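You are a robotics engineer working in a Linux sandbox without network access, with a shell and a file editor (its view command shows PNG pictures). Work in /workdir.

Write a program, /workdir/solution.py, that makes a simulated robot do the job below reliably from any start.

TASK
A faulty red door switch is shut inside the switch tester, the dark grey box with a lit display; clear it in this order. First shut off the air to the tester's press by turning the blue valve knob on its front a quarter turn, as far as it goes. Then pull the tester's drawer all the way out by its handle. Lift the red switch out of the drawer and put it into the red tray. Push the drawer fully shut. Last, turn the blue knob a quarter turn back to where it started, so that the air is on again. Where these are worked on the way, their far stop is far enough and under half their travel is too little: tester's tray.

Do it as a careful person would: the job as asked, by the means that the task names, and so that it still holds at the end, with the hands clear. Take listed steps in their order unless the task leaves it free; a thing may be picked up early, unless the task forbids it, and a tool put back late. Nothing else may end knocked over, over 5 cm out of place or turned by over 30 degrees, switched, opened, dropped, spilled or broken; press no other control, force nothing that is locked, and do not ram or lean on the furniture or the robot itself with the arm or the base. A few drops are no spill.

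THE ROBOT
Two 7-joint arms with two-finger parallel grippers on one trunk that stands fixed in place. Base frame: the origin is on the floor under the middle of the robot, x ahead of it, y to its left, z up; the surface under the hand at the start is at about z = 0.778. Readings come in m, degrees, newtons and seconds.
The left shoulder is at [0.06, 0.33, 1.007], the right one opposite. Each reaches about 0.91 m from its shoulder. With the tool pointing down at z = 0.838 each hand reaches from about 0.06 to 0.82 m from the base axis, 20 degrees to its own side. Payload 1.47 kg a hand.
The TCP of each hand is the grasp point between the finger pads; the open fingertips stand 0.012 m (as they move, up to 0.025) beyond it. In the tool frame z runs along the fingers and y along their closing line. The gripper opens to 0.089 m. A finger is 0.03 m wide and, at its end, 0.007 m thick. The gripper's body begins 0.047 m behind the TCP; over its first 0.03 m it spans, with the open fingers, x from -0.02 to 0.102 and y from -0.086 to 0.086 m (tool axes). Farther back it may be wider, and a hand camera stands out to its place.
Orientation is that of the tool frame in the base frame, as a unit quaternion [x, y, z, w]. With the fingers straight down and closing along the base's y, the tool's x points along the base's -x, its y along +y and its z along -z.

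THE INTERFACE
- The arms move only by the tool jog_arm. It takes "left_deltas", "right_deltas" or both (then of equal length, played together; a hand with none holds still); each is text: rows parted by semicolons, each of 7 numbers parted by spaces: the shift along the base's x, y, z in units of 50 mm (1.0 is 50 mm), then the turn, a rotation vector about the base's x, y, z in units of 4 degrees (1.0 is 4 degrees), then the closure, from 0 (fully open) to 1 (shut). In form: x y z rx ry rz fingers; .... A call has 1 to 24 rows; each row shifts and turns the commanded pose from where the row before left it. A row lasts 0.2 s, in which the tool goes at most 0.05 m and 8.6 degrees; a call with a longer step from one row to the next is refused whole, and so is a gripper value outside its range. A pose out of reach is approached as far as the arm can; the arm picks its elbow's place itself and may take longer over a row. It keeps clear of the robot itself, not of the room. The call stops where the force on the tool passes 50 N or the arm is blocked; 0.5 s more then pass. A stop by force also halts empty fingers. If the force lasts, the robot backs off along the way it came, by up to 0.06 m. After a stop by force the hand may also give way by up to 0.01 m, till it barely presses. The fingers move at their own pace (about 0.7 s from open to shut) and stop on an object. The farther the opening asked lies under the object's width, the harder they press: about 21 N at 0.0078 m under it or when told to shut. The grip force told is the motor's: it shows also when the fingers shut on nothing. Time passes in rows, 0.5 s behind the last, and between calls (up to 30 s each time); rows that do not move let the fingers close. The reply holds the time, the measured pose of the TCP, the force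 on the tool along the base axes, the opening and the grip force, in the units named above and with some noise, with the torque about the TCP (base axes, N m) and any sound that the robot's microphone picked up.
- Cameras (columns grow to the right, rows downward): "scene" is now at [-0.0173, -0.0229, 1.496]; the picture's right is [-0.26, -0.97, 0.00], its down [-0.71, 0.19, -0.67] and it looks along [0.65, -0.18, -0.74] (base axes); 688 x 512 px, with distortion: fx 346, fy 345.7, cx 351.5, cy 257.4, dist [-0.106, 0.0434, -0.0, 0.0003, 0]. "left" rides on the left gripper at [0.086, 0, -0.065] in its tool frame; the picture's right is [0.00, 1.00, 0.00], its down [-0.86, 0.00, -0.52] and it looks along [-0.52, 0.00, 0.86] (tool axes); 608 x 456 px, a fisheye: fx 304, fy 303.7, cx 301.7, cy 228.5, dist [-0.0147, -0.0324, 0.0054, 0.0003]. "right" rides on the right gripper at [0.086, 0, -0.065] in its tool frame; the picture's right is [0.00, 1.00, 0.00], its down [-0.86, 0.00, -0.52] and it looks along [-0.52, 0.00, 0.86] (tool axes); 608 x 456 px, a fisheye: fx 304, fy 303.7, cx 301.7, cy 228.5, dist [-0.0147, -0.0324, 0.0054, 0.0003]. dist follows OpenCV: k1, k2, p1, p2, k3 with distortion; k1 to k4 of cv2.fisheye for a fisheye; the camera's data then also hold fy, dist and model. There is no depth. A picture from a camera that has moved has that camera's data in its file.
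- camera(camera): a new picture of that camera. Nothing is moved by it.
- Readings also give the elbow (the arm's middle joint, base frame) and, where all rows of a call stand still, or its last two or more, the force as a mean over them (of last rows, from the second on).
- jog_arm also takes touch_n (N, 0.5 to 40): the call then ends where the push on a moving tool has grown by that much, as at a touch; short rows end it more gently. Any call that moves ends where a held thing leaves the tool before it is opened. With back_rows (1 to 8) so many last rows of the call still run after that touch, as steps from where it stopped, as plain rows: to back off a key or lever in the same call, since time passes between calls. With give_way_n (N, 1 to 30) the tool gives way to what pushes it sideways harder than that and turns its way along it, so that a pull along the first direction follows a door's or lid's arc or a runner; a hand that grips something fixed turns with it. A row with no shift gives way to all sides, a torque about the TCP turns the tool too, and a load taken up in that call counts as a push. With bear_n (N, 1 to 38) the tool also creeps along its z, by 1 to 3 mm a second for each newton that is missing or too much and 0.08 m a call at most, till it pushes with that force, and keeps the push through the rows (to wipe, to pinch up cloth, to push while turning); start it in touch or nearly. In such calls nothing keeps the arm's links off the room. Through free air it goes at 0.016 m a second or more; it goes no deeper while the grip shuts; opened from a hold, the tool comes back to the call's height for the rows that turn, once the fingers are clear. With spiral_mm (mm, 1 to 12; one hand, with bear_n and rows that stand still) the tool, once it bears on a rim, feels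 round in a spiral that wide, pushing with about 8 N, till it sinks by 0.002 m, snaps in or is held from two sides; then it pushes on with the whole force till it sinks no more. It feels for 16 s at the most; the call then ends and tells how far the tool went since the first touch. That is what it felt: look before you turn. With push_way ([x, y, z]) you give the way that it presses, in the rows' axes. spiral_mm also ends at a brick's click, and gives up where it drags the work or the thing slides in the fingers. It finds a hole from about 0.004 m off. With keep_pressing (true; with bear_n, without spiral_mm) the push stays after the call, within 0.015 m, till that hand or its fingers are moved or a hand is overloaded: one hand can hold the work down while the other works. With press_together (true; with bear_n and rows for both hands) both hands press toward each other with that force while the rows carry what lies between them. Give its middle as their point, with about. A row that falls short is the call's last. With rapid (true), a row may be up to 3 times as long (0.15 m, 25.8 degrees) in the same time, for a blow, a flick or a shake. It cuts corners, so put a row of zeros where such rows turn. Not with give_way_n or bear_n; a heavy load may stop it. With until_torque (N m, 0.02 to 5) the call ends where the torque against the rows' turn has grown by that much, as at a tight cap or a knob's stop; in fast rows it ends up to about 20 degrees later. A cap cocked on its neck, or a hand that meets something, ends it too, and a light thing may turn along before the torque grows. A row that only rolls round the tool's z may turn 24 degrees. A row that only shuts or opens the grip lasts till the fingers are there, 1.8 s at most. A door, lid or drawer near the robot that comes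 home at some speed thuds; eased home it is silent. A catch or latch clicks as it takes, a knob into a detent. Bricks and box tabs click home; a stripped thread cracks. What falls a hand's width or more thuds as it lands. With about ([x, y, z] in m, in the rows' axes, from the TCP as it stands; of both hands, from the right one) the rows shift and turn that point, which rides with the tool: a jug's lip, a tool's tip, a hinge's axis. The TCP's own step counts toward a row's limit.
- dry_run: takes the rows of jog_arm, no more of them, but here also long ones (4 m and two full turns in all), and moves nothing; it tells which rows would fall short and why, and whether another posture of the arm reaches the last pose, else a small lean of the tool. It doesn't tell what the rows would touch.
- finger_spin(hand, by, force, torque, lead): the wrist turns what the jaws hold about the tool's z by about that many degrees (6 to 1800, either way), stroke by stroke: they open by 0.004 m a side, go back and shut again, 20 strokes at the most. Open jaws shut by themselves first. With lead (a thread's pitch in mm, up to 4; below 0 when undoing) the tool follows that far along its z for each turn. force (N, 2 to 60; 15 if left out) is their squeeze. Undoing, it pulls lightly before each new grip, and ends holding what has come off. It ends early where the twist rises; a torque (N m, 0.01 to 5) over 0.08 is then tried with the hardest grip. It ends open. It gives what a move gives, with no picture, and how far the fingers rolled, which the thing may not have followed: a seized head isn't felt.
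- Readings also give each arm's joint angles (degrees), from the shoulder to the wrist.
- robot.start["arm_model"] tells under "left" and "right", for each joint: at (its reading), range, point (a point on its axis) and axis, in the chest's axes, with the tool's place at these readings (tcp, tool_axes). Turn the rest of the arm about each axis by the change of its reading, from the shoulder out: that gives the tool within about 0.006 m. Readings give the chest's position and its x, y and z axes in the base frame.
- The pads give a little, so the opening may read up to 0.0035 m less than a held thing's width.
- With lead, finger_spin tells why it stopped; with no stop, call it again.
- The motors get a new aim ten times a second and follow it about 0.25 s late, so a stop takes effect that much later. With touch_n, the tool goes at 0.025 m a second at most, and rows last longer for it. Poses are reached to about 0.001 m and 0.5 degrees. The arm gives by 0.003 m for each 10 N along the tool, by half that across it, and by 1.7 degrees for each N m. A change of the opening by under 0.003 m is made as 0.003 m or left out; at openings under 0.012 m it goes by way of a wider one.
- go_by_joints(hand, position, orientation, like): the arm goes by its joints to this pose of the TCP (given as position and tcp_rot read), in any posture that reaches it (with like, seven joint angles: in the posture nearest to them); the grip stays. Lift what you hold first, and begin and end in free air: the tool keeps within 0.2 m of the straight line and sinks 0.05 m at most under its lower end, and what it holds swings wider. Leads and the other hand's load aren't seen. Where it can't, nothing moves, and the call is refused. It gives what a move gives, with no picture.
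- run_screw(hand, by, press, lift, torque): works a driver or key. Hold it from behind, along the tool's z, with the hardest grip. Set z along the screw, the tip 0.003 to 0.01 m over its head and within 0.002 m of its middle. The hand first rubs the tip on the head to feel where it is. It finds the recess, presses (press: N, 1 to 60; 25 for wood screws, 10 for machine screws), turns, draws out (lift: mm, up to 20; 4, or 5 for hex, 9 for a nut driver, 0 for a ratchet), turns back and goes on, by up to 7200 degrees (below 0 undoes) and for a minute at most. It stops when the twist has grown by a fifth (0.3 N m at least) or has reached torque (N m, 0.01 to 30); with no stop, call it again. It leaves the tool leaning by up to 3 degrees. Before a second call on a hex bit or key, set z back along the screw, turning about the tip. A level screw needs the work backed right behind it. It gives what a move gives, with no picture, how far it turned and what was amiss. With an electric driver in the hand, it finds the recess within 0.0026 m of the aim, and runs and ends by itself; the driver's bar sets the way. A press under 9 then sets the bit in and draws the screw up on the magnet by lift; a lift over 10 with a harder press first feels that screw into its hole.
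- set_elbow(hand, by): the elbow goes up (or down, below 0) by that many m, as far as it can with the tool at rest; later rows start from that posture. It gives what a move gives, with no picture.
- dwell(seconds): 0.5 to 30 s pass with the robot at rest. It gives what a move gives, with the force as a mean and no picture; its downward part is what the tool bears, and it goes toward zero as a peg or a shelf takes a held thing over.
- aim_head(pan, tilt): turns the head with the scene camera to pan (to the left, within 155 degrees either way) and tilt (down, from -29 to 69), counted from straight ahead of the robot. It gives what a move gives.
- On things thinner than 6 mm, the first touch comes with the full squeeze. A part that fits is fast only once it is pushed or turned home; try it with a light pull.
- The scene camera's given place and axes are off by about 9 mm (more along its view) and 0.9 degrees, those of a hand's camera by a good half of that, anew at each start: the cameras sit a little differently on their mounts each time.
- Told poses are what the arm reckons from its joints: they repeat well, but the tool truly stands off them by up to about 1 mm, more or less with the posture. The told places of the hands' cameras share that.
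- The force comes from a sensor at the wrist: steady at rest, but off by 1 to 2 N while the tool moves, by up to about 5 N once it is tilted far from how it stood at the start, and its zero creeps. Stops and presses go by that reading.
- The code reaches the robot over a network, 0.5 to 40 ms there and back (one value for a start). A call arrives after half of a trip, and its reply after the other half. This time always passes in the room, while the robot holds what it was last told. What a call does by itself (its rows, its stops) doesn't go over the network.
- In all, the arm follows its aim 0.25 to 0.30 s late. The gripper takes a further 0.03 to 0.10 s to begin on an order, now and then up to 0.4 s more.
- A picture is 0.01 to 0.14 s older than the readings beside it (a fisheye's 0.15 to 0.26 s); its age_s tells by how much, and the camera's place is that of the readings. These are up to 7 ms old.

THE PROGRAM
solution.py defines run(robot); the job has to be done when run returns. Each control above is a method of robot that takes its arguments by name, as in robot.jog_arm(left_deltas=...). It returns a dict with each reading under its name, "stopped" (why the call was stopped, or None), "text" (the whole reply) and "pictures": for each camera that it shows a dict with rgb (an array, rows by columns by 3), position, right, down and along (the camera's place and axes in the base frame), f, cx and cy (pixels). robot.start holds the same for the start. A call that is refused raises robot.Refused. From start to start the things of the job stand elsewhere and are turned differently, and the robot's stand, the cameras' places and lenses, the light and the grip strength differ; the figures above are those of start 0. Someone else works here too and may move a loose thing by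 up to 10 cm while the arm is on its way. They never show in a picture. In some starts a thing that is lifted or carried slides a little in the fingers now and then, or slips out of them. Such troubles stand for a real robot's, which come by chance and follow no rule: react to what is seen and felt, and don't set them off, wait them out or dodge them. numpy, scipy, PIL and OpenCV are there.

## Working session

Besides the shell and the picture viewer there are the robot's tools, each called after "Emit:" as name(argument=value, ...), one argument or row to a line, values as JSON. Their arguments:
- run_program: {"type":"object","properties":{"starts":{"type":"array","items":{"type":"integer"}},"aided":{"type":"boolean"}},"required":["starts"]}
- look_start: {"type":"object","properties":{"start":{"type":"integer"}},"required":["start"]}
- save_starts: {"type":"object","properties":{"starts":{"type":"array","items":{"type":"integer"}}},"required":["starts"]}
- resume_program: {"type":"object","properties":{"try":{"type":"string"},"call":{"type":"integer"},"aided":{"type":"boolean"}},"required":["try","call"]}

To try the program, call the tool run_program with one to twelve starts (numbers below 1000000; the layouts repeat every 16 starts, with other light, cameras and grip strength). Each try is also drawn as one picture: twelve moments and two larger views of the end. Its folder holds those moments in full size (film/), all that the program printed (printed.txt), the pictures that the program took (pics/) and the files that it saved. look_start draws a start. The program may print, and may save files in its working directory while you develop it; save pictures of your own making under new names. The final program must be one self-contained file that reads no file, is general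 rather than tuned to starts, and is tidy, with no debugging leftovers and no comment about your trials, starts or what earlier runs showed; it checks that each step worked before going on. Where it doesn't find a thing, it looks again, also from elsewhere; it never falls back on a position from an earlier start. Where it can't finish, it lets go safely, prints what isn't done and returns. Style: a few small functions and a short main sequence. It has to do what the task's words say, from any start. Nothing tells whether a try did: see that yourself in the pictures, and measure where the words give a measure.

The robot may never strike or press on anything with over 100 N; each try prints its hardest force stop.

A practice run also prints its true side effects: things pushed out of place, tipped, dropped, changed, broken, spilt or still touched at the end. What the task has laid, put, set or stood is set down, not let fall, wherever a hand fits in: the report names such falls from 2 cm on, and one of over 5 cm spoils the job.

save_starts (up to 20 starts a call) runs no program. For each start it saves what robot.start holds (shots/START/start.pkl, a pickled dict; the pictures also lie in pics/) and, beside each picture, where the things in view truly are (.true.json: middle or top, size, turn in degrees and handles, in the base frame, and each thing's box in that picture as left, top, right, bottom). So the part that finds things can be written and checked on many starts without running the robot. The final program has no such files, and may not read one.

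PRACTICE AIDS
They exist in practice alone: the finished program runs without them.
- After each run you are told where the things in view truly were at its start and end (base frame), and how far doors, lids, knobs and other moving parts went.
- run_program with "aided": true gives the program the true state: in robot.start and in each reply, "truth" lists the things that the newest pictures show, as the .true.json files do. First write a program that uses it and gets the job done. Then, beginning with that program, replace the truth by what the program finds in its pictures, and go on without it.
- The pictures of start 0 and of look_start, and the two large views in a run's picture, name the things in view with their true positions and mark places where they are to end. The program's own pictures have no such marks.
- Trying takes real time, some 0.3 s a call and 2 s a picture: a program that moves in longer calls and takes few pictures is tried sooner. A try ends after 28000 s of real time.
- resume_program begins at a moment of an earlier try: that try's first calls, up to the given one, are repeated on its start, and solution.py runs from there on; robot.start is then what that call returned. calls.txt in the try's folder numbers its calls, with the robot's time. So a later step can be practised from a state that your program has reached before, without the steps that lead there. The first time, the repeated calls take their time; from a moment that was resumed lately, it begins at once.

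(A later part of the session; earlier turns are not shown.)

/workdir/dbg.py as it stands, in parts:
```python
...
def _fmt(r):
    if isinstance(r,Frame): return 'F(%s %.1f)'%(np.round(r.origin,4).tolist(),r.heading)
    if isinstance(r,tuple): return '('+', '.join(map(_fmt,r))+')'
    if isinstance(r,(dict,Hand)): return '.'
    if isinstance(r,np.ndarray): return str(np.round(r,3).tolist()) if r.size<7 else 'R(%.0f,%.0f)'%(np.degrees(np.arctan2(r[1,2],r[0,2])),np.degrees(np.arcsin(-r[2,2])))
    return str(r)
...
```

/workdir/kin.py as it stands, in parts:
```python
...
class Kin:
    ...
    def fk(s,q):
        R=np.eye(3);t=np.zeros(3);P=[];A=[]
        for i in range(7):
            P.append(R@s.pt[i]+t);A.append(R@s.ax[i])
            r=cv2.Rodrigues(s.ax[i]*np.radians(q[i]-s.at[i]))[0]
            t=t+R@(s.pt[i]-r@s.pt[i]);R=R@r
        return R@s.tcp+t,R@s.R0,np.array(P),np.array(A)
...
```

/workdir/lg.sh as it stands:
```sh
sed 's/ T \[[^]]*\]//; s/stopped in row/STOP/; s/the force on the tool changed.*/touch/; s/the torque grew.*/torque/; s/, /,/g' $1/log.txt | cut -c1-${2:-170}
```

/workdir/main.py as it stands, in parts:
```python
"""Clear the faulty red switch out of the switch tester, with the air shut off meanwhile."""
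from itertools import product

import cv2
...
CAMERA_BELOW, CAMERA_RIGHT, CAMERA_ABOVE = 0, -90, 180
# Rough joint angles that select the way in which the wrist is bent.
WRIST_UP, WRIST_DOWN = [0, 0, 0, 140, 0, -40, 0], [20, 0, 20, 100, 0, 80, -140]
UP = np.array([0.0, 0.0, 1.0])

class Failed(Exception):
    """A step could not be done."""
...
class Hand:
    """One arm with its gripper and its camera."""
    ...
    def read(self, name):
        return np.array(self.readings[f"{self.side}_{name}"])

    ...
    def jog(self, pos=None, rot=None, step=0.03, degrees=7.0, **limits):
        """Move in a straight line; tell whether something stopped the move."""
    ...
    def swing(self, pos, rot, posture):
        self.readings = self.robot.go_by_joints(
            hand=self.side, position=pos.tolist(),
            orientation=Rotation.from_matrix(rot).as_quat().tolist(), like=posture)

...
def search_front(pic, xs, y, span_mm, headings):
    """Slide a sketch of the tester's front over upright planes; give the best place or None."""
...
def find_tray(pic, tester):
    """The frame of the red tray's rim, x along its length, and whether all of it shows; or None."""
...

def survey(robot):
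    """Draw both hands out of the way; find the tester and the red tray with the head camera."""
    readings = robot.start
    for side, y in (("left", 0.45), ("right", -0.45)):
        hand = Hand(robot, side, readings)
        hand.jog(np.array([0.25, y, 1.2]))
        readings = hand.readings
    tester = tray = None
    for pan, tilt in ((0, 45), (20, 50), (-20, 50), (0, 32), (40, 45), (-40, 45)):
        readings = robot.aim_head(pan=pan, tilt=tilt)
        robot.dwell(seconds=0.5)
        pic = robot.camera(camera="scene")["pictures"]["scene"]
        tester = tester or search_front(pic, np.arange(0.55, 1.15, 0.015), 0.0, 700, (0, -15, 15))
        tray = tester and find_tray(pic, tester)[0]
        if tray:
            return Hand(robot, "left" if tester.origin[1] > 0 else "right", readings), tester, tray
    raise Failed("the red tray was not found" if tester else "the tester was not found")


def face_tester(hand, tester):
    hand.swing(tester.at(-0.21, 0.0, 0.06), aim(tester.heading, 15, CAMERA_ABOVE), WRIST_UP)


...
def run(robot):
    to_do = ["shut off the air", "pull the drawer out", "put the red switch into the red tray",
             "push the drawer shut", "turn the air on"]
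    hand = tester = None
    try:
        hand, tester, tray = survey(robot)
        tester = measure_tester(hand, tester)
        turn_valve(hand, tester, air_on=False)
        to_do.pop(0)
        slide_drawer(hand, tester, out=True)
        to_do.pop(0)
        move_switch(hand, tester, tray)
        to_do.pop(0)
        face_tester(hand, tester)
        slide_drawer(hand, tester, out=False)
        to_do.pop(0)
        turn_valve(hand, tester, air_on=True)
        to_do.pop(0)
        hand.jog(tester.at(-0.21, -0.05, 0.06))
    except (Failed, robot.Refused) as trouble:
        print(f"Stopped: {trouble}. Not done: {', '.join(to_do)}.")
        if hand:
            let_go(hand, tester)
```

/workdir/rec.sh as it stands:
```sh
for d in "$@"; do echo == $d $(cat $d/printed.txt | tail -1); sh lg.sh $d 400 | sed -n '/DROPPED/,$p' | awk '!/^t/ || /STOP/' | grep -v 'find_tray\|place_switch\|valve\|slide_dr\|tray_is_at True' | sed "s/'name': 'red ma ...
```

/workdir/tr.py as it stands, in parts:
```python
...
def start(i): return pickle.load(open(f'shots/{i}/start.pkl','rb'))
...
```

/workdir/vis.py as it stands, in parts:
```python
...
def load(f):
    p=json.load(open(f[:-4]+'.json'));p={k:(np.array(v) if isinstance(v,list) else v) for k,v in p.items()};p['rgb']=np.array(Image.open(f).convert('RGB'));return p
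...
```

View /workdir/pics/v.png

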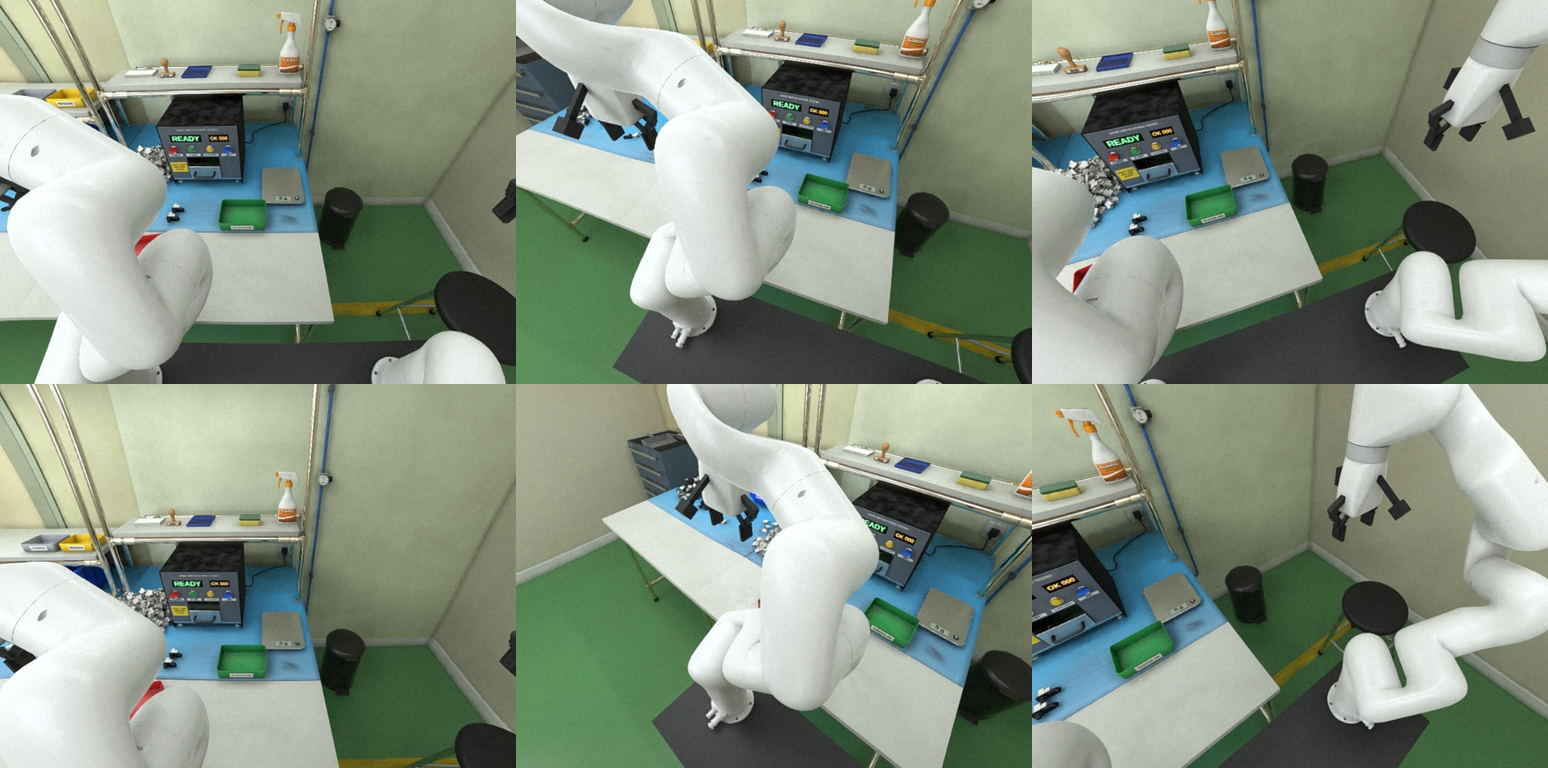

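```bash
cd /workdir && for d in runs/00[789]_* runs/01*; do echo "$d $(grep '^t' $d/log.txt | head -3 | sed 's/.* q //; s/, /,/g' | tr '\n' ' ')"; done | cut -c6-130; cat kin.py | head -50; ls shots
```

```text
007_start0 [55,-61,-27,108,-29,126,-158]   [57,-62,-27,108,-30,127,-156]   [22,1,-4,156,22,-54,-9]   
007_start12 [-55,-42,11,112,8,110,136]   [53,-60,-27,108,-29,125,-159]   [9,4,10,153,23,-54,-9]   
007_start4 [56,-61,-27,108,-30,126,-157]   [54,-61,-27,108,-29,126,-158]   [26,25,-7,122,28,-43,-13]   
008_start16 [54,-61,-27,108,-29,126,-158]   [-71,-45,17,111,13,112,126]   [0,-2,21,159,26,-53,-10]   
008_start17 [54,-61,-27,108,-29,126,-158]   [54,-61,-27,108,-29,126,-158]   [29,8,-2,146,34,-52,-14]   
008_start18 [60,-63,-27,107,-31,128,-154]   [53,-60,-27,108,-29,125,-159]   [-6,18,57,138,57,-67,-36]   
008_start19 [69,-67,-26,107,-33,133,-146]   [53,-60,-27,108,-29,126,-159]   [24,11,4,138,38,-49,-20]   
008_start21 [60,-63,-27,108,-31,128,-153]   [54,-60,-27,108,-29,125,-158]   [21,5,-3,153,22,-54,-8]   
008_start22 [54,-60,-27,108,-29,125,-158]   [-60,-43,13,112,9,110,132]   [3,-4,16,159,24,-52,-9]   
009_start23 [-51,-42,9,112,6,109,137]   [44,-56,-27,109,-26,122,-166]   [2,0,3,150,6,-44,-3]   
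009_start24 [59,-62,-27,108,-30,128,-155]   [54,-61,-27,108,-29,126,-158]   [43,6,1,147,53,-57,-22]   
009_start25 [53,-60,-27,108,-29,125,-159]   [62,-64,-27,107,-32,130,-152]   [44,11,-8,143,44,-54,-17]   
009_start26 [66,-66,-27,107,-33,131,-149]   [104,-79,-16,101,-36,153,-112]   [25,6,3,145,36,-51,-17]   
009_start27 [59,-62,-27,108,-31,128,-155]   [54,-61,-27,108,-29,126,-158]   [46,5,-1,147,55,-56,-24]   
009_start29 [68,-67,-26,106,-33,133,-146]   [53,-60,-27,108,-29,125,-159]   [19,18,-6,132,17,-46,-7]   
009_start30 [61,-63,-27,107,-31,129,-153]   [54,-60,-27,108,-29,126,-158]   [26,9,11,143,45,-54,-22]   
009_start31 [-71,-45,17,111,13,112,126]   [55,-61,-27,108,-29,126,-158]   [8,4,11,153,24,-54,-10]   
010_start1003 [60,-63,-27,108,-31,129,-153]   [53,-60,-27,108,-29,125,-159]   [36,14,2,142,45,-57,-18]   
010_start123461 [70,-67,-26,106,-34,133,-146]   [54,-61,-27,108,-29,126,-158]   [18,0,2,156,24,-52,-10]   
010_start20417 [-55,-42,10,112,8,110,135]   [54,-61,-27,108,-29,126,-158]   [26,10,0,140,34,-49,-17]   
010_start250008 [68,-67,-26,106,-33,133,-147]   [55,-61,-27,108,-30,126,-158]   [39,4,3,145,53,-54,-25]   
010_start400015 [72,-68,-26,106,-34,135,-143]   [54,-61,-27,108,-29,126,-158]   [19,2,3,155,26,-54,-10]   
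010_start5210 [58,-62,-27,108,-30,127,-155]   [53,-60,-27,108,-29,125,-159]   [28,10,0,142,36,-50,-17]   
010_start654322 [57,-62,-27,108,-30,127,-156]   [52,-60,-27,108,-29,125,-159]   [-3,16,47,136,52,-62,-34]   
010_start77734 [53,-60,-27,108,-29,125,-159]   [-65,-44,15,112,11,111,130]   [9,5,12,153,25,-54,-10]   
010_start800109 [68,-66,-26,106,-33,133,-146]   [52,-60,-27,108,-29,125,-160]   [16,12,0,138,21,-47,-10]   
010_start999996 [-59,-43,12,112,9,110,133]   [53,-60,-27,108,-29,125,-159]   [13,3,11,155,29,-55,-12]   
011_start32 [54,-60,-27,108,-29,126,-158]   [-62,-43,13,112,10,110,132]   [1,-3,20,155,26,-50,-11]   
011_start33 [60,-64,-27,107,-31,129,-153]   [54,-61,-27,108,-29,126,-158]   [20,13,3,138,31,-49,-16]   
011_start34 [54,-61,-27,108,-29,126,-158]   [53,-60,-27,108,-29,125,-159]   [30,8,11,147,48,-58,-20]   
011_start35 [64,-65,-27,107,-32,130,-150]   [54,-60,-27,108,-29,126,-158]   [27,8,-3,144,31,-50,-14]   
011_start36 [63,-64,-27,107,-32,130,-151]   [53,-60,-27,108,-29,125,-159]   [24,24,-6,124,24,-44,-11]   
011_start45 [69,-67,-26,106,-34,133,-146]   [54,-60,-27,108,-29,125,-159]   [16,16,-4,133,16,-44,-7]   
012_start37 [61,-63,-27,107,-31,129,-153]   [53,-60,-27,108,-29,125,-159]   [25,2,0,154,30,-54,-12]   
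012_start38 [54,-60,-27,108,-29,126,-159]   [-66,-44,15,112,11,111,129]   [-2,-4,25,158,28,-50,-11]   
012_start39 [76,-70,-25,106,-35,136,-140]   [55,-61,-27,108,-30,126,-158]   [9,4,-8,147,1,-46,0]   
012_start40 [55,-61,-27,108,-30,126,-158]   [54,-60,-27,108,-29,126,-158]   [30,11,11,146,48,-60,-19]   
012_start41 [54,-61,-27,108,-29,126,-158]   [55,-61,-27,108,-30,126,-157]   [42,5,-2,148,49,-55,-21]   
012_start52 [58,-62,-27,108,-30,127,-155]   [54,-61,-27,108,-29,126,-158]   [25,20,-6,122,29,-40,-16]   
013_start42 [68,-67,-26,106,-33,133,-147]   [54,-61,-27,108,-29,126,-158]   [30,8,-4,143,33,-50,-15]   
013_start43 [53,-60,-27,108,-29,125,-159]   [53,-60,-27,108,-29,125,-159]   [46,7,-4,141,54,-53,-26]   
013_start44 [-106,-55,26,109,25,121,103]   [54,-60,-27,108,-29,125,-158]   
013_start46 [54,-60,-27,108,-29,125,-159]   [53,-60,-27,108,-29,125,-159]   [40,12,-1,141,48,-55,-20]   
013_start47 [58,-62,-27,108,-30,127,-155]   [54,-61,-27,108,-29,126,-158]   [13,-2,5,156,22,-51,-9]   
013_start61 [58,-62,-27,108,-30,127,-155]   [53,-60,-27,108,-29,125,-159]   [17,19,-3,132,18,-46,-8]   
import numpy as np
from lib import *
from scipy.optimize import least_squares
class Kin:
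    def __init__(s,st,hand):
        m=st['arm_model'][hand];s.m=m
        s.at=np.array(m['at']);s.pt=np.array(m['point'])+st['chest position'];s.ax=np.array(m['axis']);s.ax/=np.linalg.norm(s.ax,axis=1)[:,None]
        s.tcp=np.array(m['tcp'])+st['chest position'];s.R0=np.array(m['tool_axes']).T;s.rng=np.array(m['range'])
    def fk(s,q):
        R=np.eye(3);t=np.zeros(3);P=[];A=[]
        for i in range(7):
            P.append(R@s.pt[i]+t);A.append(R@s.ax[i])
            r=cv2.Rodrigues(s.ax[i]*np.radians(q[i]-s.at[i]))[0]
            t=t+R@(s.pt[i]-r@s.pt[i]);R=R@r
        return R@s.tcp+t,R@s.R0,np.array(P),np.array(A)
    def ik(s,p,R,q0,it=60):
        q=np.array(q0,float)
        for _ in range(it):
            pp,RR,P,A=s.fk(q)
            e=np.r_[p-pp,.2*cv2.Rodrigues(R@RR.T)[0].ravel()]
            if np.linalg.norm(e)<2e-4: break
            J=np.vstack([np.cross(A,pp-P).T,.2*A.T])
            dq=np.degrees(J.T@np.linalg.solve(J@J.T+1e-4*np.eye(6),e))
            q=np.clip(q+dq*min(1,10/np.abs(dq).max()),s.rng[:,0],s.rng[:,1])
        return q,np.linalg.norm(e)
if __name__=='__main__':
    import tr
    np.set_printoptions(precision=3,suppress=True,linewidth=150)
    for i in range(16):
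        st=tr.start(i);print(i,st['left_joint angles'],st['right_joint angles'])
    st=tr.start(0)
    for h in ['left','right']:
        k=Kin(st,h);print(k.fk(np.zeros(7)))
0
1
10
11
12
13
14
15
2
3
4
5
6
7
8
9
```

Emit:
save_starts(
  starts=[44,60,76,92,108,124,140,156,172,188,204,220,201,202,203,205,206,207,208,209],
)

```text
shots/44: start.pkl, pics/000_scene.true.json, pics/000_right.true.json, pics/000_left.true.json
shots/60: start.pkl, pics/000_scene.true.json, pics/000_right.true.json, pics/000_left.true.json
shots/76: start.pkl, pics/000_scene.true.json, pics/000_right.true.json, pics/000_left.true.json
shots/92: start.pkl, pics/000_scene.true.json, pics/000_right.true.json, pics/000_left.true.json
shots/108: start.pkl, pics/000_scene.true.json, pics/000_right.true.json, pics/000_left.true.json
shots/124: start.pkl, pics/000_scene.true.json, pics/000_right.true.json, pics/000_left.true.json
shots/140: start.pkl, pics/000_scene.true.json, pics/000_right.true.json, pics/000_left.true.json
shots/156: start.pkl, pics/000_scene.true.json, pics/000_right.true.json, pics/000_left.true.json
shots/172: start.pkl, pics/000_scene.true.json, pics/000_right.true.json, pics/000_left.true.json
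shots/188: start.pkl, pics/000_scene.true.json, pics/000_right.true.json, pics/000_left.true.json
shots/204: start.pkl, pics/000_scene.true.json, pics/000_right.true.json, pics/000_left.true.json
shots/220: start.pkl, pics/000_scene.true.json, pics/000_right.true.json, pics/000_left.true.json
shots/201: start.pkl, pics/000_scene.true.json, pics/000_right.true.json, pics/000_left.true.json
shots/202: start.pkl, pics/000_scene.true.json, pics/000_right.true.json, pics/000_left.true.json
shots/203: start.pkl, pics/000_scene.true.json, pics/000_right.true.json, pics/000_left.true.json
shots/205: start.pkl, pics/000_scene.true.json, pics/000_right.true.json, pics/000_left.true.json
shots/206: start.pkl, pics/000_scene.true.json, pics/000_right.true.json, pics/000_left.true.json
shots/207: start.pkl, pics/000_scene.true.json, pics/000_right.true.json, pics/000_left.true.json
shots/208: start.pkl, pics/000_scene.true.json, pics/000_right.true.json, pics/000_left.true.json
shots/209: start.pkl, pics/000_scene.true.json, pics/000_right.true.json, pics/000_left.true.json
```

```bash
cd /workdir && python3 - <<'EOF'
import pickle,glob,numpy as np
np.set_printoptions(precision=2,suppress=True,linewidth=200)
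for i in sorted(int(d[6:]) for d in glob.glob('shots/*')):
    s=pickle.load(open(f'shots/{i}/start.pkl','rb'))
    print(i,i%16,*[ (str(np.array(s[h+'_position']))+str(np.round(s[h+'_joint angles']).astype(int))) for h in('left','right')],np.array(s['left_tcp_rot']))
print(s['arm_model']['left']['range'])
from kin import Kin
k=Kin(s,'left')
for q in ([54,-60,-27,108,-29,126,-158],[-106,-55,26,109,25,121,103],[-55,-42,11,112,8,110,136],[104,-79,-16,101,-36,153,-112]):
    p,R,P,A=k.fk(np.array(q));print(q,p,P[3],P[5])
k=Kin(s,'right')
for q in ([54,-60,-27,108,-29,126,-158],[-71,-45,17,111,13,112,126],[104,-79,-16,101,-36,153,-112]):
    p,R,P,A=k.fk(np.array(q));print(q,p,P[3],P[5])
EOF
```

```text
0 0 [ 0.39 -0.03  1.08][  42    1    5   97    0   82 -133] [ 0.28 -0.27  1.19][  62  -46  -21  112  -16  112 -139] [0. 1. 0. 0.]
1 1 [0.37 0.28 1.1 ][  64  -43  -35  122  -23   94 -145] [ 0.39 -0.07  1.13][  38  -11    0  101    0   90 -142] [0. 1. 0. 0.]
2 2 [0.33 0.21 1.18][  74  -38  -28  108  -18  106 -134] [ 0.38 -0.09  1.13][  44  -13   -6  103   -1   90 -142] [0. 1. 0. 0.]
3 3 [0.4  0.37 1.18][  82  -48  -45  100  -35  114 -147] [ 0.32 -0.02  1.17][  42  -12    6   95    1   96 -132] [-0.  1.  0.  0.]
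4 4 [0.34 0.2  1.2 ][  67  -31  -25  103  -13  106 -139] [ 0.39 -0.06  1.11][  35  -11    4  105    1   85 -142] [0. 1. 0. 0.]
5 5 [0.3  0.26 1.19][  68  -45  -24  111  -18  111 -136] [ 0.32 -0.04  1.17][  43  -14    5   98    1   96 -132] [-0.  1.  0. -0.]
6 6 [ 0.39 -0.04  1.08][  43    3    5   95    0   82 -132] [ 0.39 -0.43  1.13][-64 -32  32 114  17  94 146] [0. 1. 0. 0.]
7 7 [0.3  0.25 1.21][  78  -45  -27  106  -21  114 -130] [ 0.39 -0.05  1.14][  35   -7    5   97    0   90 -140] [0. 1. 0. 0.]
8 8 [0.37 0.27 1.19][  86  -44  -40  103  -28  111 -136] [ 0.37 -0.13  1.2 ][  57  -17  -19   95   -6  101 -142] [0. 1. 0. 0.]
9 9 [0.39 0.03 1.08][  40   -6    2  105    0   81 -138] [ 0.35 -0.3   1.13][  74  -52  -37  119  -29  104 -138] [0. 1. 0. 0.]
10 10 [0.37 0.28 1.12][  32  -32  -16  120   -8   91 -161] [ 0.41 -0.52  1.19][-74 -14  38  91   8 100 144] [0. 1. 0. 0.]
11 11 [0.38 0.27 1.14][  69  -39  -36  113  -22   99 -144] [ 0.37 -0.13  1.14][  60  -22  -21  109   -8   92 -140] [ 0.  1.  0. -0.]
12 12 [0.43 0.49 1.16][-57 -13  28  97   6  94 151] [ 0.32 -0.02  1.14][  44  -13    4  102    1   91 -131] [ 0.  1.  0. -0.]
13 13 [0.43 0.37 1.14][  90  -55  -49  103  -42  113 -144] [ 0.46 -0.02  1.1 ][  26    7   12   87   -2   87 -141] [0. 1. 0. 0.]
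14 14 [0.32 0.22 1.14][  77  -45  -30  118  -21  102 -130] [ 0.37 -0.14  1.16][  61  -21  -21  104   -8   96 -140] [-0.  1.  0. -0.]
15 15 [0.38 0.26 1.1 ][  73  -42  -39  120  -25   95 -140] [ 0.39 -0.05  1.11][  36   -9    4  104    1   85 -140] [0. 1. 0. 0.]
44 12 [0.42 0.41 1.13][-112  -59   49  105   45  114  121] [ 0.32 -0.03  1.17][  43  -13    5   97    1   96 -132] [-0.  1. -0.  0.]
60 12 [0.35 0.3  1.15][  72  -48  -35  115  -26  106 -141] [ 0.39 -0.02  1.16][  37   -2    6   87    0   95 -137] [ 0.  1. -0.  0.]
76 12 [0.4  0.37 1.13][-55 -31  33 113  16  94 155] [0.39 0.01 1.14][  42    2    4   87    0   92 -134] [ 0.  1.  0. -0.]
92 12 [0.4  0.46 1.15][-68 -26  33 106  14  96 144] [ 0.46 -0.05  1.12][  24    3   11   88    0   89 -145] [ 0.  1. -0.  0.]
108 12 [0.39 0.45 1.15][-36 -22  12 108   4  93 156] [ 0.32 -0.03  1.18][  44  -12    5   95    1   97 -132] [0. 1. 0. 0.]
124 12 [0.34 0.31 1.11][  69  -52  -35  123  -28  102 -141] [0.46 0.01 1.11][  29   11   13   80   -3   89 -138] [0. 1. 0. 0.]
140 12 [0.35 0.31 1.11][  41  -41  -23  125  -15   94 -158] [ 0.39 -0.03  1.19][  38   -2    4   81    0  100 -138] [0. 1. 0. 0.]
156 12 [0.33 0.32 1.17][  66  -49  -31  113  -25  109 -144] [0.39 0.   1.16][  40    2    5   84    0   95 -135] [0. 1. 0. 0.]
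172 12 [0.32 0.33 1.15][  79  -59  -33  116  -31  115 -134] [0.39 0.01 1.14][  41    1    5   87    0   92 -135] [ 0.  1.  0. -0.]
188 12 [0.31 0.35 1.21][  86  -58  -30  104  -32  126 -131] [ 0.43 -0.48  1.16][-70 -17  39  98  10  95 148] [0. 1. 0. 0.]
201 9 [0.39 0.07 1.13][  44  -11   -5  102   -1   89 -140] [ 0.32 -0.23  1.2 ][  70  -39  -26  106  -17  109 -136] [0. 1. 0. 0.]
202 10 [0.34 0.31 1.16][  42  -38  -22  115  -13  101 -158] [ 0.32 -0.01  1.2 ][  46   -8    4   87    1  101 -130] [ 0.  1.  0. -0.]
203 11 [0.39 0.24 1.1 ][  74  -38  -40  118  -24   92 -141] [ 0.38 -0.11  1.2 ][  47  -12  -10   90   -2  102 -143] [0. 1. 0. 0.]
204 12 [0.4  0.4  1.12][-56 -31  31 116  16  92 152] [ 0.43 -0.48  1.17][-70 -16  39  97  10  96 148] [0. 1. 0. 0.]
205 13 [0.35 0.3  1.16][  73  -46  -35  111  -26  107 -141] [ 0.39 -0.01  1.18][  37    1    7   81    0   98 -136] [0. 1. 0. 0.]
206 14 [0.41 0.22 1.11][  86  -37  -46  112  -26   95 -136] [ 0.37 -0.13  1.16][  58  -21  -19  105   -7   95 -141] [0. 1. 0. 0.]
207 15 [0.4  0.3  1.13][  96  -58  -46  110  -41  112 -130] [ 0.39 -0.03  1.2 ][  36    0    6   79    0  101 -138] [ 0.  1. -0.  0.]
208 0 [ 0.32 -0.02  1.19][  44   -4    8   84    0  100 -127] [ 0.35 -0.38  1.12][-60 -44  29 122  20  98 145] [0. 1. 0. 0.]
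209 1 [0.32 0.23 1.21][  63  -36  -23  105  -14  108 -140] [ 0.32 -0.03  1.17][  42  -13    6   96    1   97 -132] [ 0.  1. -0.  0.]
220 12 [0.42 0.44 1.12][-59 -24  32 111  13  89 151] [ 0.32 -0.01  1.19][  46   -8    4   89    1   99 -129] [0. 1. 0. 0.]
[[-175.0, 175.0], [-116.0, 118.0], [-175.0, 175.0], [-3.0, 181.0], [-175.0, 175.0], [-95.0, 178.0], [-175.0, 175.0]]
[54, -60, -27, 108, -29, 126, -158] [0.25 0.45 1.2 ] [-0.06  0.53  1.19] [0.18 0.48 1.45]
[-106, -55, 26, 109, 25, 121, 103] [0.25 0.45 1.2 ] [0.14 0.13 1.21] [0.23 0.38 1.45]
[-55, -42, 11, 112, 8, 110, 136] [0.25 0.45 1.2 ] [-0.02  0.19  1.26] [0.2  0.4  1.44]
[104, -79, -16, 101, -36, 153, -112] [0.25 0.45 1.2 ] [0.14 0.6  1.11] [0.22 0.52 1.45]
[54, -60, -27, 108, -29, 126, -158] [ 0.25 -0.45  1.2 ] [-0.06 -0.53  1.19] [ 0.18 -0.48  1.45]
[-71, -45, 17, 111, 13, 112, 126] [ 0.25 -0.45  1.2 ] [ 0.02 -0.16  1.25] [ 0.2  -0.39  1.45]
[104, -79, -16, 101, -36, 153, -112] [ 0.25 -0.45  1.2 ] [ 0.14 -0.6   1.11] [ 0.22 -0.52  1.45]
```

```bash
cd /workdir && python3 - <<'EOF'
s=open('main.py').read()
a=s.index('def survey'); b=s.index('def face_tester')
s=s[:a]+'''def park_arms(robot):
    """Draw both hands to the sides, elbows outward, so that they do not hide the bench."""
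    for side, y in (("left", 0.45), ("right", -0.45)):
        hand, place = Hand(robot, side, robot.start), np.array([0.25, y, 1.2])
        hand.jog(place)
        with suppress(robot.Refused):
            hand.swing(place, hand.rot, ELBOW_OUT)


def survey(robot):
    """Find the tester and the red tray; give the hand on the tester's side with them."""
    tester = None
    views = [("scene", pan, tilt) for pan, tilt in ((0, 45), (20, 50), (-20, 50), (0, 32))]
    for camera, pan, tilt in views + [("left", 0, 45), ("right", 0, 45)]:
        robot.aim_head(pan=pan, tilt=tilt)
        readings = robot.dwell(seconds=0.5)
        pic = robot.camera(camera=camera)["pictures"][camera]
        tester = tester or search_front(pic, np.arange(0.55, 1.15, 0.015), 0.0, 700, (0, -15, 15))
        tray = tester and find_tray(pic, tester)[0]
        if tray:
            return Hand(robot, "left" if tester.origin[1] > 0 else "right", readings), tester, tray
    raise Failed("the red tray was not found" if tester else "the tester was not found")


'''+s[b:]
s=s.replace("from itertools import product\n","from contextlib import suppress\nfrom itertools import product\n")
s=s.replace('''# Rough joint angles that select the way in which the wrist is bent.
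WRIST_UP, WRIST_DOWN = [0, 0, 0, 140, 0, -40, 0], [20, 0, 20, 100, 0, 80, -140]
''','''# Rough joint angles that select an arm's posture.
ELBOW_OUT = [55, -60, -25, 110, -30, 125, -160]
WRIST_UP = [0, 0, 0, 140, 0, -40, 0]
WRIST_DOWN = [20, 0, 20, 100, 0, 80, -140]
''')
s=s.replace("        hand, tester, tray = survey(robot)\n","        park_arms(robot)\n        hand, tester, tray = survey(robot)\n")
open('main.py','w').write(s)
EOF
cat > sv.py <<'EOF'

def run(robot):
    _sw = Hand.swing
    def sw(s, *a):
        try: _sw(s, *a); print(s.side, s.readings['clock'], np.round(s.read('joint angles')).astype(int).tolist(), s.readings['stopped'])
        except robot.Refused as e: print('REFUSED', e); raise
    Hand.swing = sw
    park_arms(robot)
    hand, tester, tray = survey(robot)
    print(_fmt(tray), [_fmt(find_tray(robot.camera(camera=c)['pictures'][c], tester)) for c in ('left', 'right')])
    face_tester(hand, tester)
EOF
cat main.py dbg.py sv.py > solution.py; sh rec.sh runs/013_start42 runs/013_start61 | grep -v 'find_switch None' | uniq; for s in 43 46 47; do grep 'OFFSET\|tray_is_at\|find_tray\|DROPPED\|plan_grasp\|holds' runs/013_start$s/log.txt | cut -c1-90; echo; done
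```

```text
== runs/013_start42 Stopped: the red switch was not found. Not done: put the red switch into the red tray, push the drawer shut, turn the air on.
DROPPED at [0.7677,0.1999,0.9287]
>> pick_switch False
   TRUE {'centre': [0.877,0.183,0.829],'yaw': -76.0,'tilt': 79
== runs/013_start61 Stopped: the red switch lies out of reach. Not done: put the red switch into the red tray, push the drawer shut, turn the air on.
DROPPED at [0.7467,0.2427,0.9551]
   TRUE {'centre': [0.722,0.193,0.79],'yaw': 43.0,'tilt': 45
>> tray_holds_switch False
   TRUE {'centre': [0.722,0.193,0.79],'yaw': 43.0,'tilt': 45
>> find_switch [0.706,0.184,0.806]
>> cover_beside F([0.7185,0.1679,0.8088] 156.0)
>> find_tray (F([0.4023, -0.0543, 0.839] 105.1), True)
TRAY OFFSET 0.103 -0.039
>> plan_grasp (R(0,66), ([0.694, 0.149, 0.958], [0.736, 0.149, 0.865], [0.734, 0.149, 0.90
DROPPED at [0.6942, 0.1493, 0.9581]
>> plan_grasp (R(-15,88), ([0.689, 0.131, 0.958], [0.691, 0.131, 0.889], [0.691, 0.131, 0.
>> find_tray (F([0.4134, -0.0463, 0.8233] 105.6), True)
TRAY OFFSET -0.025 -0.035
>> tray_is_at False
>> find_tray (F([0.4047, -0.0482, 0.8233] 105.6), True)
>> tray_is_at True
>> find_tray (F([0.4077, -0.0469, 0.8233] 105.6), True)
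>> tray_holds_switch True

>> find_tray (F([0.412, -0.0609, 0.811] 112.9), True)
TRAY OFFSET -0.089 0.064
>> plan_grasp (R(1,66), ([0.693, 0.149, 0.957], [0.734, 0.15, 0.865], [0.733, 0.15, 0.909]
DROPPED at [0.7332, 0.1504, 0.9043]
>> plan_grasp (R(1,66), ([0.695, 0.149, 0.957], [0.736, 0.15, 0.865], [0.734, 0.15, 0.909]
>> find_tray (F([0.3878, -0.0478, 0.8223] 111.9), True)
TRAY OFFSET 0.042 0.023
>> tray_is_at False
>> find_tray (F([0.3973, -0.0455, 0.8223] 111.9), True)
>> tray_is_at True
>> find_tray (F([0.3944, -0.047, 0.8223] 111.9), True)
>> tray_holds_switch True

>> find_tray (F([0.3261, 0.0862, 0.831] 92.7), True)
TRAY OFFSET -0.109 0.017
>> plan_grasp (R(0,66), ([0.693, 0.249, 0.958], [0.734, 0.249, 0.865], [0.732, 0.249, 0.90
DROPPED at [0.7085, 0.2492, 0.9385]
>> plan_grasp (R(0,78), ([0.705, 0.257, 0.958], [0.718, 0.258, 0.894], [0.717, 0.258, 0.93
>> find_tray (F([0.2834, 0.0617, 0.8227] 117.1), True)
TRAY OFFSET 0.032 -0.017
>> tray_is_at False
>> find_tray (F([0.3219, 0.0773, 0.8227] 90.3), True)
>> tray_is_at True
>> find_tray (F([0.319, 0.0794, 0.8227] 92.2), True)
>> tray_holds_switch True
```

Emit:
run_program(
  starts=[44,204,208,108],
  aided=true,
)

```text
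start 44: the program ran to its end; ended at 20 s after 10 calls; force stops 0; side effects: none; picture: runs/015_start44/film.png
truly, at the start (base frame, m): tester's air valve middle [0.758, 0.145, 0.968], turned to 90.0 degrees (shut 0.0, open 90.0); tester's tray middle [0.853, 0.247, 0.837], slid to 0.0 (shut 0.0, open 0.19); red reject tray middle [0.409, 0.416, 0.8], turned -80.0 degrees; rubber cover middle [0.564, 0.351, 0.791], turned -90.0 degrees; covered door switch middle [0.581, 0.351, 0.791], turned -90.0 degrees; tester's power switch middle [0.758, 0.355, 0.968], turned to 90.0 degrees (shut 0.0, open 90.0); rubber cover middle [0.609, 0.343, 0.791], turned -90.0 degrees; covered door switch middle [0.626, 0.343, 0.791], turned -90.0 degrees; start button middle [0.765, 0.285, 0.968], slid to -0.0 (shut 0.0, open 0.004); bare door switch middle [0.599, 0.558, 0.788], turned -33.0 degrees; bare door switch middle [0.627, 0.6, 0.821], turned 91.0 degrees; bare door switch middle [0.621, 0.621, 0.832], turned 157.0 degrees; bare door switch middle [0.598, 0.599, 0.805], turned -63.0 degrees; bare door switch middle [0.555, 0.631, 0.798], turned -52.0 degrees; bare door switch middle [0.642, 0.566, 0.803], turned 83.0 degrees; bare door switch middle [0.622, 0.613, 0.811], turned -64.0 degrees
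truly, at the end (base frame, m): tester's air valve middle [0.758, 0.145, 0.968], turned to 90.0 degrees (shut 0.0, open 90.0); tester's tray middle [0.853, 0.247, 0.837], slid to 0.0 (shut 0.0, open 0.19); red reject tray middle [0.409, 0.416, 0.8], turned -80.0 degrees; count reset button middle [0.765, 0.215, 0.968], slid to -0.0 (shut 0.0, open 0.004); start button middle [0.765, 0.285, 0.968], slid to -0.0 (shut 0.0, open 0.004); tester's power switch middle [0.758, 0.355, 0.968], turned to 90.0 degrees (shut 0.0, open 90.0); rubber cover middle [0.564, 0.351, 0.791], turned -90.0 degrees; rubber cover middle [0.609, 0.343, 0.791], turned -90.0 degrees; covered door switch middle [0.581, 0.351, 0.791], turned -90.0 degrees; covered door switch middle [0.626, 0.343, 0.791], turned -90.0 degrees; green OK tray middle [0.58, 0.085, 0.802], turned -90.0 degrees; bare door switch middle [0.725, 0.451, 0.801], turned -74.0 degrees; bare door switch middle [0.74, 0.476, 0.811], turned -67.0 degrees; bare door switch middle [0.677, 0.511, 0.8], turned 40.0 degrees; bare door switch middle [0.758, 0.448, 0.788], turned 12.0 degrees; bare door switch middle [0.702, 0.515, 0.804], turned 71.0 degrees
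truly, parts that move: tester's air valve turns from 0 (shut) to 90 (open) degrees: 90 at the start, 90 to 90 on the way, 90 at the end; tester's tray slides from 0 (shut) to 190 (open) mm: 0 at the start, 0 to 0 on the way, 0 at the end; tester's power switch turns from 0 (shut) to 90 (open) degrees: 90 at the start, 90 to 90 on the way, 90 at the end; start button slides from 0 (shut) to 4 (open) mm: -0 at the start, -0 to -0 on the way, -0 at the end; count reset button slides from 0 (shut) to 4 (open) mm: -0 at the start, -0 to -0 on the way, -0 at the end
left 7.8 [53, -61, -27, 108, -29, 125, -158] None
right 12.1 [54, -60, -27, 108, -29, 126, -158] None
F([0.3915, 0.406, 0.819] 100.0) ['(F([0.3998, 0.4093, 0.819] 99.7), True)', '(F([0.4106, 0.3826, 0.819] 99.5), False)']
left 20.0 [25, 1, -4, 156, 26, -53, -10] None

start 204: the program ran to its end; ended at 25 s after 10 calls; force stops 0; side effects: none; picture: runs/015_start204/film.png
truly, at the start (base frame, m): tester's air valve middle [0.758, 0.145, 0.968], turned to 90.0 degrees (shut 0.0, open 90.0); tester's tray middle [0.853, 0.247, 0.837], slid to 0.0 (shut 0.0, open 0.19); red reject tray middle [0.409, 0.416, 0.8], turned -80.0 degrees; rubber cover middle [0.564, 0.351, 0.791], turned -90.0 degrees; covered door switch middle [0.581, 0.351, 0.791], turned -90.0 degrees; tester's power switch middle [0.758, 0.355, 0.968], turned to 90.0 degrees (shut 0.0, open 90.0); rubber cover middle [0.609, 0.343, 0.791], turned -90.0 degrees; covered door switch middle [0.626, 0.343, 0.791], turned -90.0 degrees; start button middle [0.765, 0.285, 0.968], slid to -0.0 (shut 0.0, open 0.004); bare door switch middle [0.599, 0.558, 0.788], turned -33.0 degrees; bare door switch middle [0.627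, 0.6, 0.821], turned 91.0 degrees; bare door switch middle [0.555, 0.631, 0.798], turned -52.0 degrees; bare door switch middle [0.598, 0.599, 0.805], turned -63.0 degrees; bare door switch middle [0.621, 0.621, 0.832], turned 157.0 degrees; bare door switch middle [0.642, 0.566, 0.803], turned 83.0 degrees; bare door switch middle [0.622, 0.613, 0.811], turned -64.0 degrees
truly, at the end (base frame, m): tester's air valve middle [0.758, 0.145, 0.968], turned to 90.0 degrees (shut 0.0, open 90.0); tester's tray middle [0.853, 0.247, 0.837], slid to 0.0 (shut 0.0, open 0.19); red reject tray middle [0.409, 0.416, 0.8], turned -80.0 degrees; start button middle [0.765, 0.285, 0.968], slid to -0.0 (shut 0.0, open 0.004); count reset button middle [0.765, 0.215, 0.968], slid to -0.0 (shut 0.0, open 0.004); tester's power switch middle [0.758, 0.355, 0.968], turned to 90.0 degrees (shut 0.0, open 90.0); rubber cover middle [0.564, 0.351, 0.791], turned -90.0 degrees; rubber cover middle [0.609, 0.343, 0.791], turned -90.0 degrees; covered door switch middle [0.581, 0.351, 0.791], turned -90.0 degrees; covered door switch middle [0.626, 0.343, 0.791], turned -90.0 degrees; green OK tray middle [0.58, 0.085, 0.802], turned -90.0 degrees; bare door switch middle [0.725, 0.451, 0.801], turned -74.0 degrees; bare door switch middle [0.74, 0.476, 0.811], turned -67.0 degrees; bare door switch middle [0.677, 0.511, 0.8], turned 40.0 degrees; bare door switch middle [0.758, 0.448, 0.788], turned 12.0 degrees; bare door switch middle [0.702, 0.515, 0.804], turned 71.0 degrees
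truly, parts that move: tester's air valve turns from 0 (shut) to 90 (open) degrees: 90 at the start, 90 to 90 on the way, 90 at the end; tester's tray slides from 0 (shut) to 190 (open) mm: 0 at the start, 0 to 0 on the way, 0 at the end; tester's power switch turns from 0 (shut) to 90 (open) degrees: 90 at the start, 90 to 90 on the way, 90 at the end; start button slides from 0 (shut) to 4 (open) mm: -0 at the start, -0 to -0 on the way, -0 at the end; count reset button slides from 0 (shut) to 4 (open) mm: -0 at the start, -0 to -0 on the way, -0 at the end
left 8.2 [54, -60, -27, 108, -29, 125, -159] None
right 16.6 [54, -61, -27, 108, -29, 126, -158] None
F([0.3932, 0.4014, 0.819] 100.9) ['(F([0.399, 0.4097, 0.819] 99.7), True)', '(F([0.3909, 0.3629, 0.819] 100.9), True)']
left 25.0 [16, 1, 4, 156, 25, -54, -10] None

start 208: the program ran to its end; ended at 21 s after 10 calls; force stops 0; side effects: none; picture: runs/015_start208/film.png
truly, at the start (base frame, m): tester's air valve middle [0.758, -0.355, 0.968], turned to 90.0 degrees (shut 0.0, open 90.0); tester's tray middle [0.853, -0.252, 0.837], slid to 0.0 (shut 0.0, open 0.19); red reject tray middle [0.304, -0.104, 0.8], turned 77.0 degrees; green OK tray middle [0.58, -0.415, 0.802], turned -90.0 degrees
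truly, at the end (base frame, m): tester's air valve middle [0.758, -0.355, 0.968], turned to 90.0 degrees (shut 0.0, open 90.0); tester's tray middle [0.853, -0.252, 0.837], slid to 0.0 (shut 0.0, open 0.19); red reject tray middle [0.304, -0.104, 0.8], turned 77.0 degrees; start button middle [0.765, -0.215, 0.968], slid to -0.0 (shut 0.0, open 0.004); count reset button middle [0.765, -0.285, 0.968], slid to -0.0 (shut 0.0, open 0.004); tester's power switch middle [0.758, -0.145, 0.968], turned to 90.0 degrees (shut 0.0, open 90.0); rubber cover middle [0.609, -0.157, 0.791], turned -90.0 degrees; rubber cover middle [0.564, -0.149, 0.791], turned -90.0 degrees; covered door switch middle [0.626, -0.157, 0.791], turned -90.0 degrees; covered door switch middle [0.581, -0.149, 0.791], turned -90.0 degrees; cover's boot middle [0.599, -0.143, 0.791], slid to 0.0 (shut 0.0, open 0.004); cover's boot middle [0.554, -0.135, 0.791], slid to 0.0 (shut 0.0, open 0.004); green OK tray middle [0.58, -0.415, 0.802], turned -90.0 degrees; bare door switch middle [0.725, -0.049, 0.801], turned -74.0 degrees; bare door switch middle [0.74, -0.024, 0.811], turned -67.0 degrees; switch plunger middle [0.714, -0.006, 0.808], slid to 0.0 (shut 0.0, open 0.008)
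truly, parts that move: tester's air valve turns from 0 (shut) to 90 (open) degrees: 90 at the start, 90 to 90 on the way, 90 at the end; tester's tray slides from 0 (shut) to 190 (open) mm: 0 at the start, 0 to 0 on the way, 0 at the end; start button slides from 0 (shut) to 4 (open) mm: -0 at the start, -0 to -0 on the way, -0 at the end; count reset button slides from 0 (shut) to 4 (open) mm: -0 at the start, -0 to -0 on the way, -0 at the end; tester's power switch turns from 0 (shut) to 90 (open) degrees: 90 at the start, 90 to 90 on the way, 90 at the end; cover's boot slides from 0 (shut) to 4 (open) mm: 0 at the start, 0 to 0 on the way, 0 at the end; switch plunger slides from 0 (shut) to 8 (open) mm: 0 at the start, 0 to 0 on the way, 0 at the end
left 4.6 [54, -60, -27, 108, -29, 126, -158] None
right 12.5 [54, -61, -27, 108, -29, 125, -158] None
F([0.3115, -0.1009, 0.819] 76.9) ['(F([0.2977, -0.0779, 0.819] 76.8), True)', '(F([0.3007, -0.1127, 0.819] 77.2), True)']
right 20.6 [23, 3, -3, 153, 24, -52, -10] None

start 108: the program ran to its end; ended at 21 s after 10 calls; force stops 0; side effects: none; picture: runs/015_start108/film.png
truly, at the start (base frame, m): tester's air valve middle [0.758, 0.145, 0.968], turned to 90.0 degrees (shut 0.0, open 90.0); tester's tray middle [0.853, 0.247, 0.837], slid to 0.0 (shut 0.0, open 0.19); red reject tray middle [0.409, 0.416, 0.8], turned -80.0 degrees; rubber cover middle [0.564, 0.351, 0.791], turned -90.0 degrees; covered door switch middle [0.581, 0.351, 0.791], turned -90.0 degrees; tester's power switch middle [0.758, 0.355, 0.968], turned to 90.0 degrees (shut 0.0, open 90.0); bare door switch middle [0.599, 0.558, 0.788], turned -33.0 degrees; bare door switch middle [0.555, 0.631, 0.798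], turned -52.0 degrees; rubber cover middle [0.609, 0.343, 0.791], turned -90.0 degrees; bare door switch middle [0.627, 0.6, 0.821], turned 91.0 degrees; bare door switch middle [0.621, 0.621, 0.832], turned 157.0 degrees; bare door switch middle [0.598, 0.599, 0.805], turned -63.0 degrees; covered door switch middle [0.626, 0.343, 0.791], turned -90.0 degrees; bare door switch middle [0.622, 0.613, 0.811], turned -64.0 degrees; bare door switch middle [0.642, 0.566, 0.803], turned 83.0 degrees; start button middle [0.765, 0.285, 0.968], slid to -0.0 (shut 0.0, open 0.004)
truly, at the end (base frame, m): tester's air valve middle [0.758, 0.145, 0.968], turned to 90.0 degrees (shut 0.0, open 90.0); tester's tray middle [0.853, 0.247, 0.837], slid to 0.0 (shut 0.0, open 0.19); red reject tray middle [0.409, 0.416, 0.8], turned -80.0 degrees; start button middle [0.765, 0.285, 0.968], slid to -0.0 (shut 0.0, open 0.004); count reset button middle [0.765, 0.215, 0.968], slid to -0.0 (shut 0.0, open 0.004); tester's power switch middle [0.758, 0.355, 0.968], turned to 90.0 degrees (shut 0.0, open 90.0); rubber cover middle [0.564, 0.351, 0.791], turned -90.0 degrees; rubber cover middle [0.609, 0.343, 0.791], turned -90.0 degrees; covered door switch middle [0.581, 0.351, 0.791], turned -90.0 degrees; covered door switch middle [0.626, 0.343, 0.791], turned -90.0 degrees; green OK tray middle [0.58, 0.085, 0.802], turned -90.0 degrees; bare door switch middle [0.725, 0.451, 0.801], turned -74.0 degrees; bare door switch middle [0.74, 0.476, 0.811], turned -67.0 degrees; bare door switch middle [0.677, 0.511, 0.8], turned 40.0 degrees; bare door switch middle [0.758, 0.448, 0.788], turned 12.0 degrees; bare door switch middle [0.702, 0.515, 0.804], turned 71.0 degrees
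truly, parts that move: tester's air valve turns from 0 (shut) to 90 (open) degrees: 90 at the start, 90 to 90 on the way, 90 at the end; tester's tray slides from 0 (shut) to 190 (open) mm: 0 at the start, 0 to 0 on the way, 0 at the end; tester's power switch turns from 0 (shut) to 90 (open) degrees: 90 at the start, 90 to 90 on the way, 90 at the end; start button slides from 0 (shut) to 4 (open) mm: -0 at the start, -0 to -0 on the way, -0 at the end; count reset button slides from 0 (shut) to 4 (open) mm: -0 at the start, -0 to -0 on the way, -0 at the end
left 8.4 [54, -60, -27, 108, -30, 126, -158] None
right 12.7 [54, -60, -27, 108, -29, 126, -158] None
F([0.4054, 0.4141, 0.819] 99.0) ['(F([0.4036, 0.4088, 0.819] 100.0), True)', '(F([0.4035, 0.3819, 0.819] 99.5), False)']
left 20.8 [23, 1, -3, 156, 24, -53, -10] None
```

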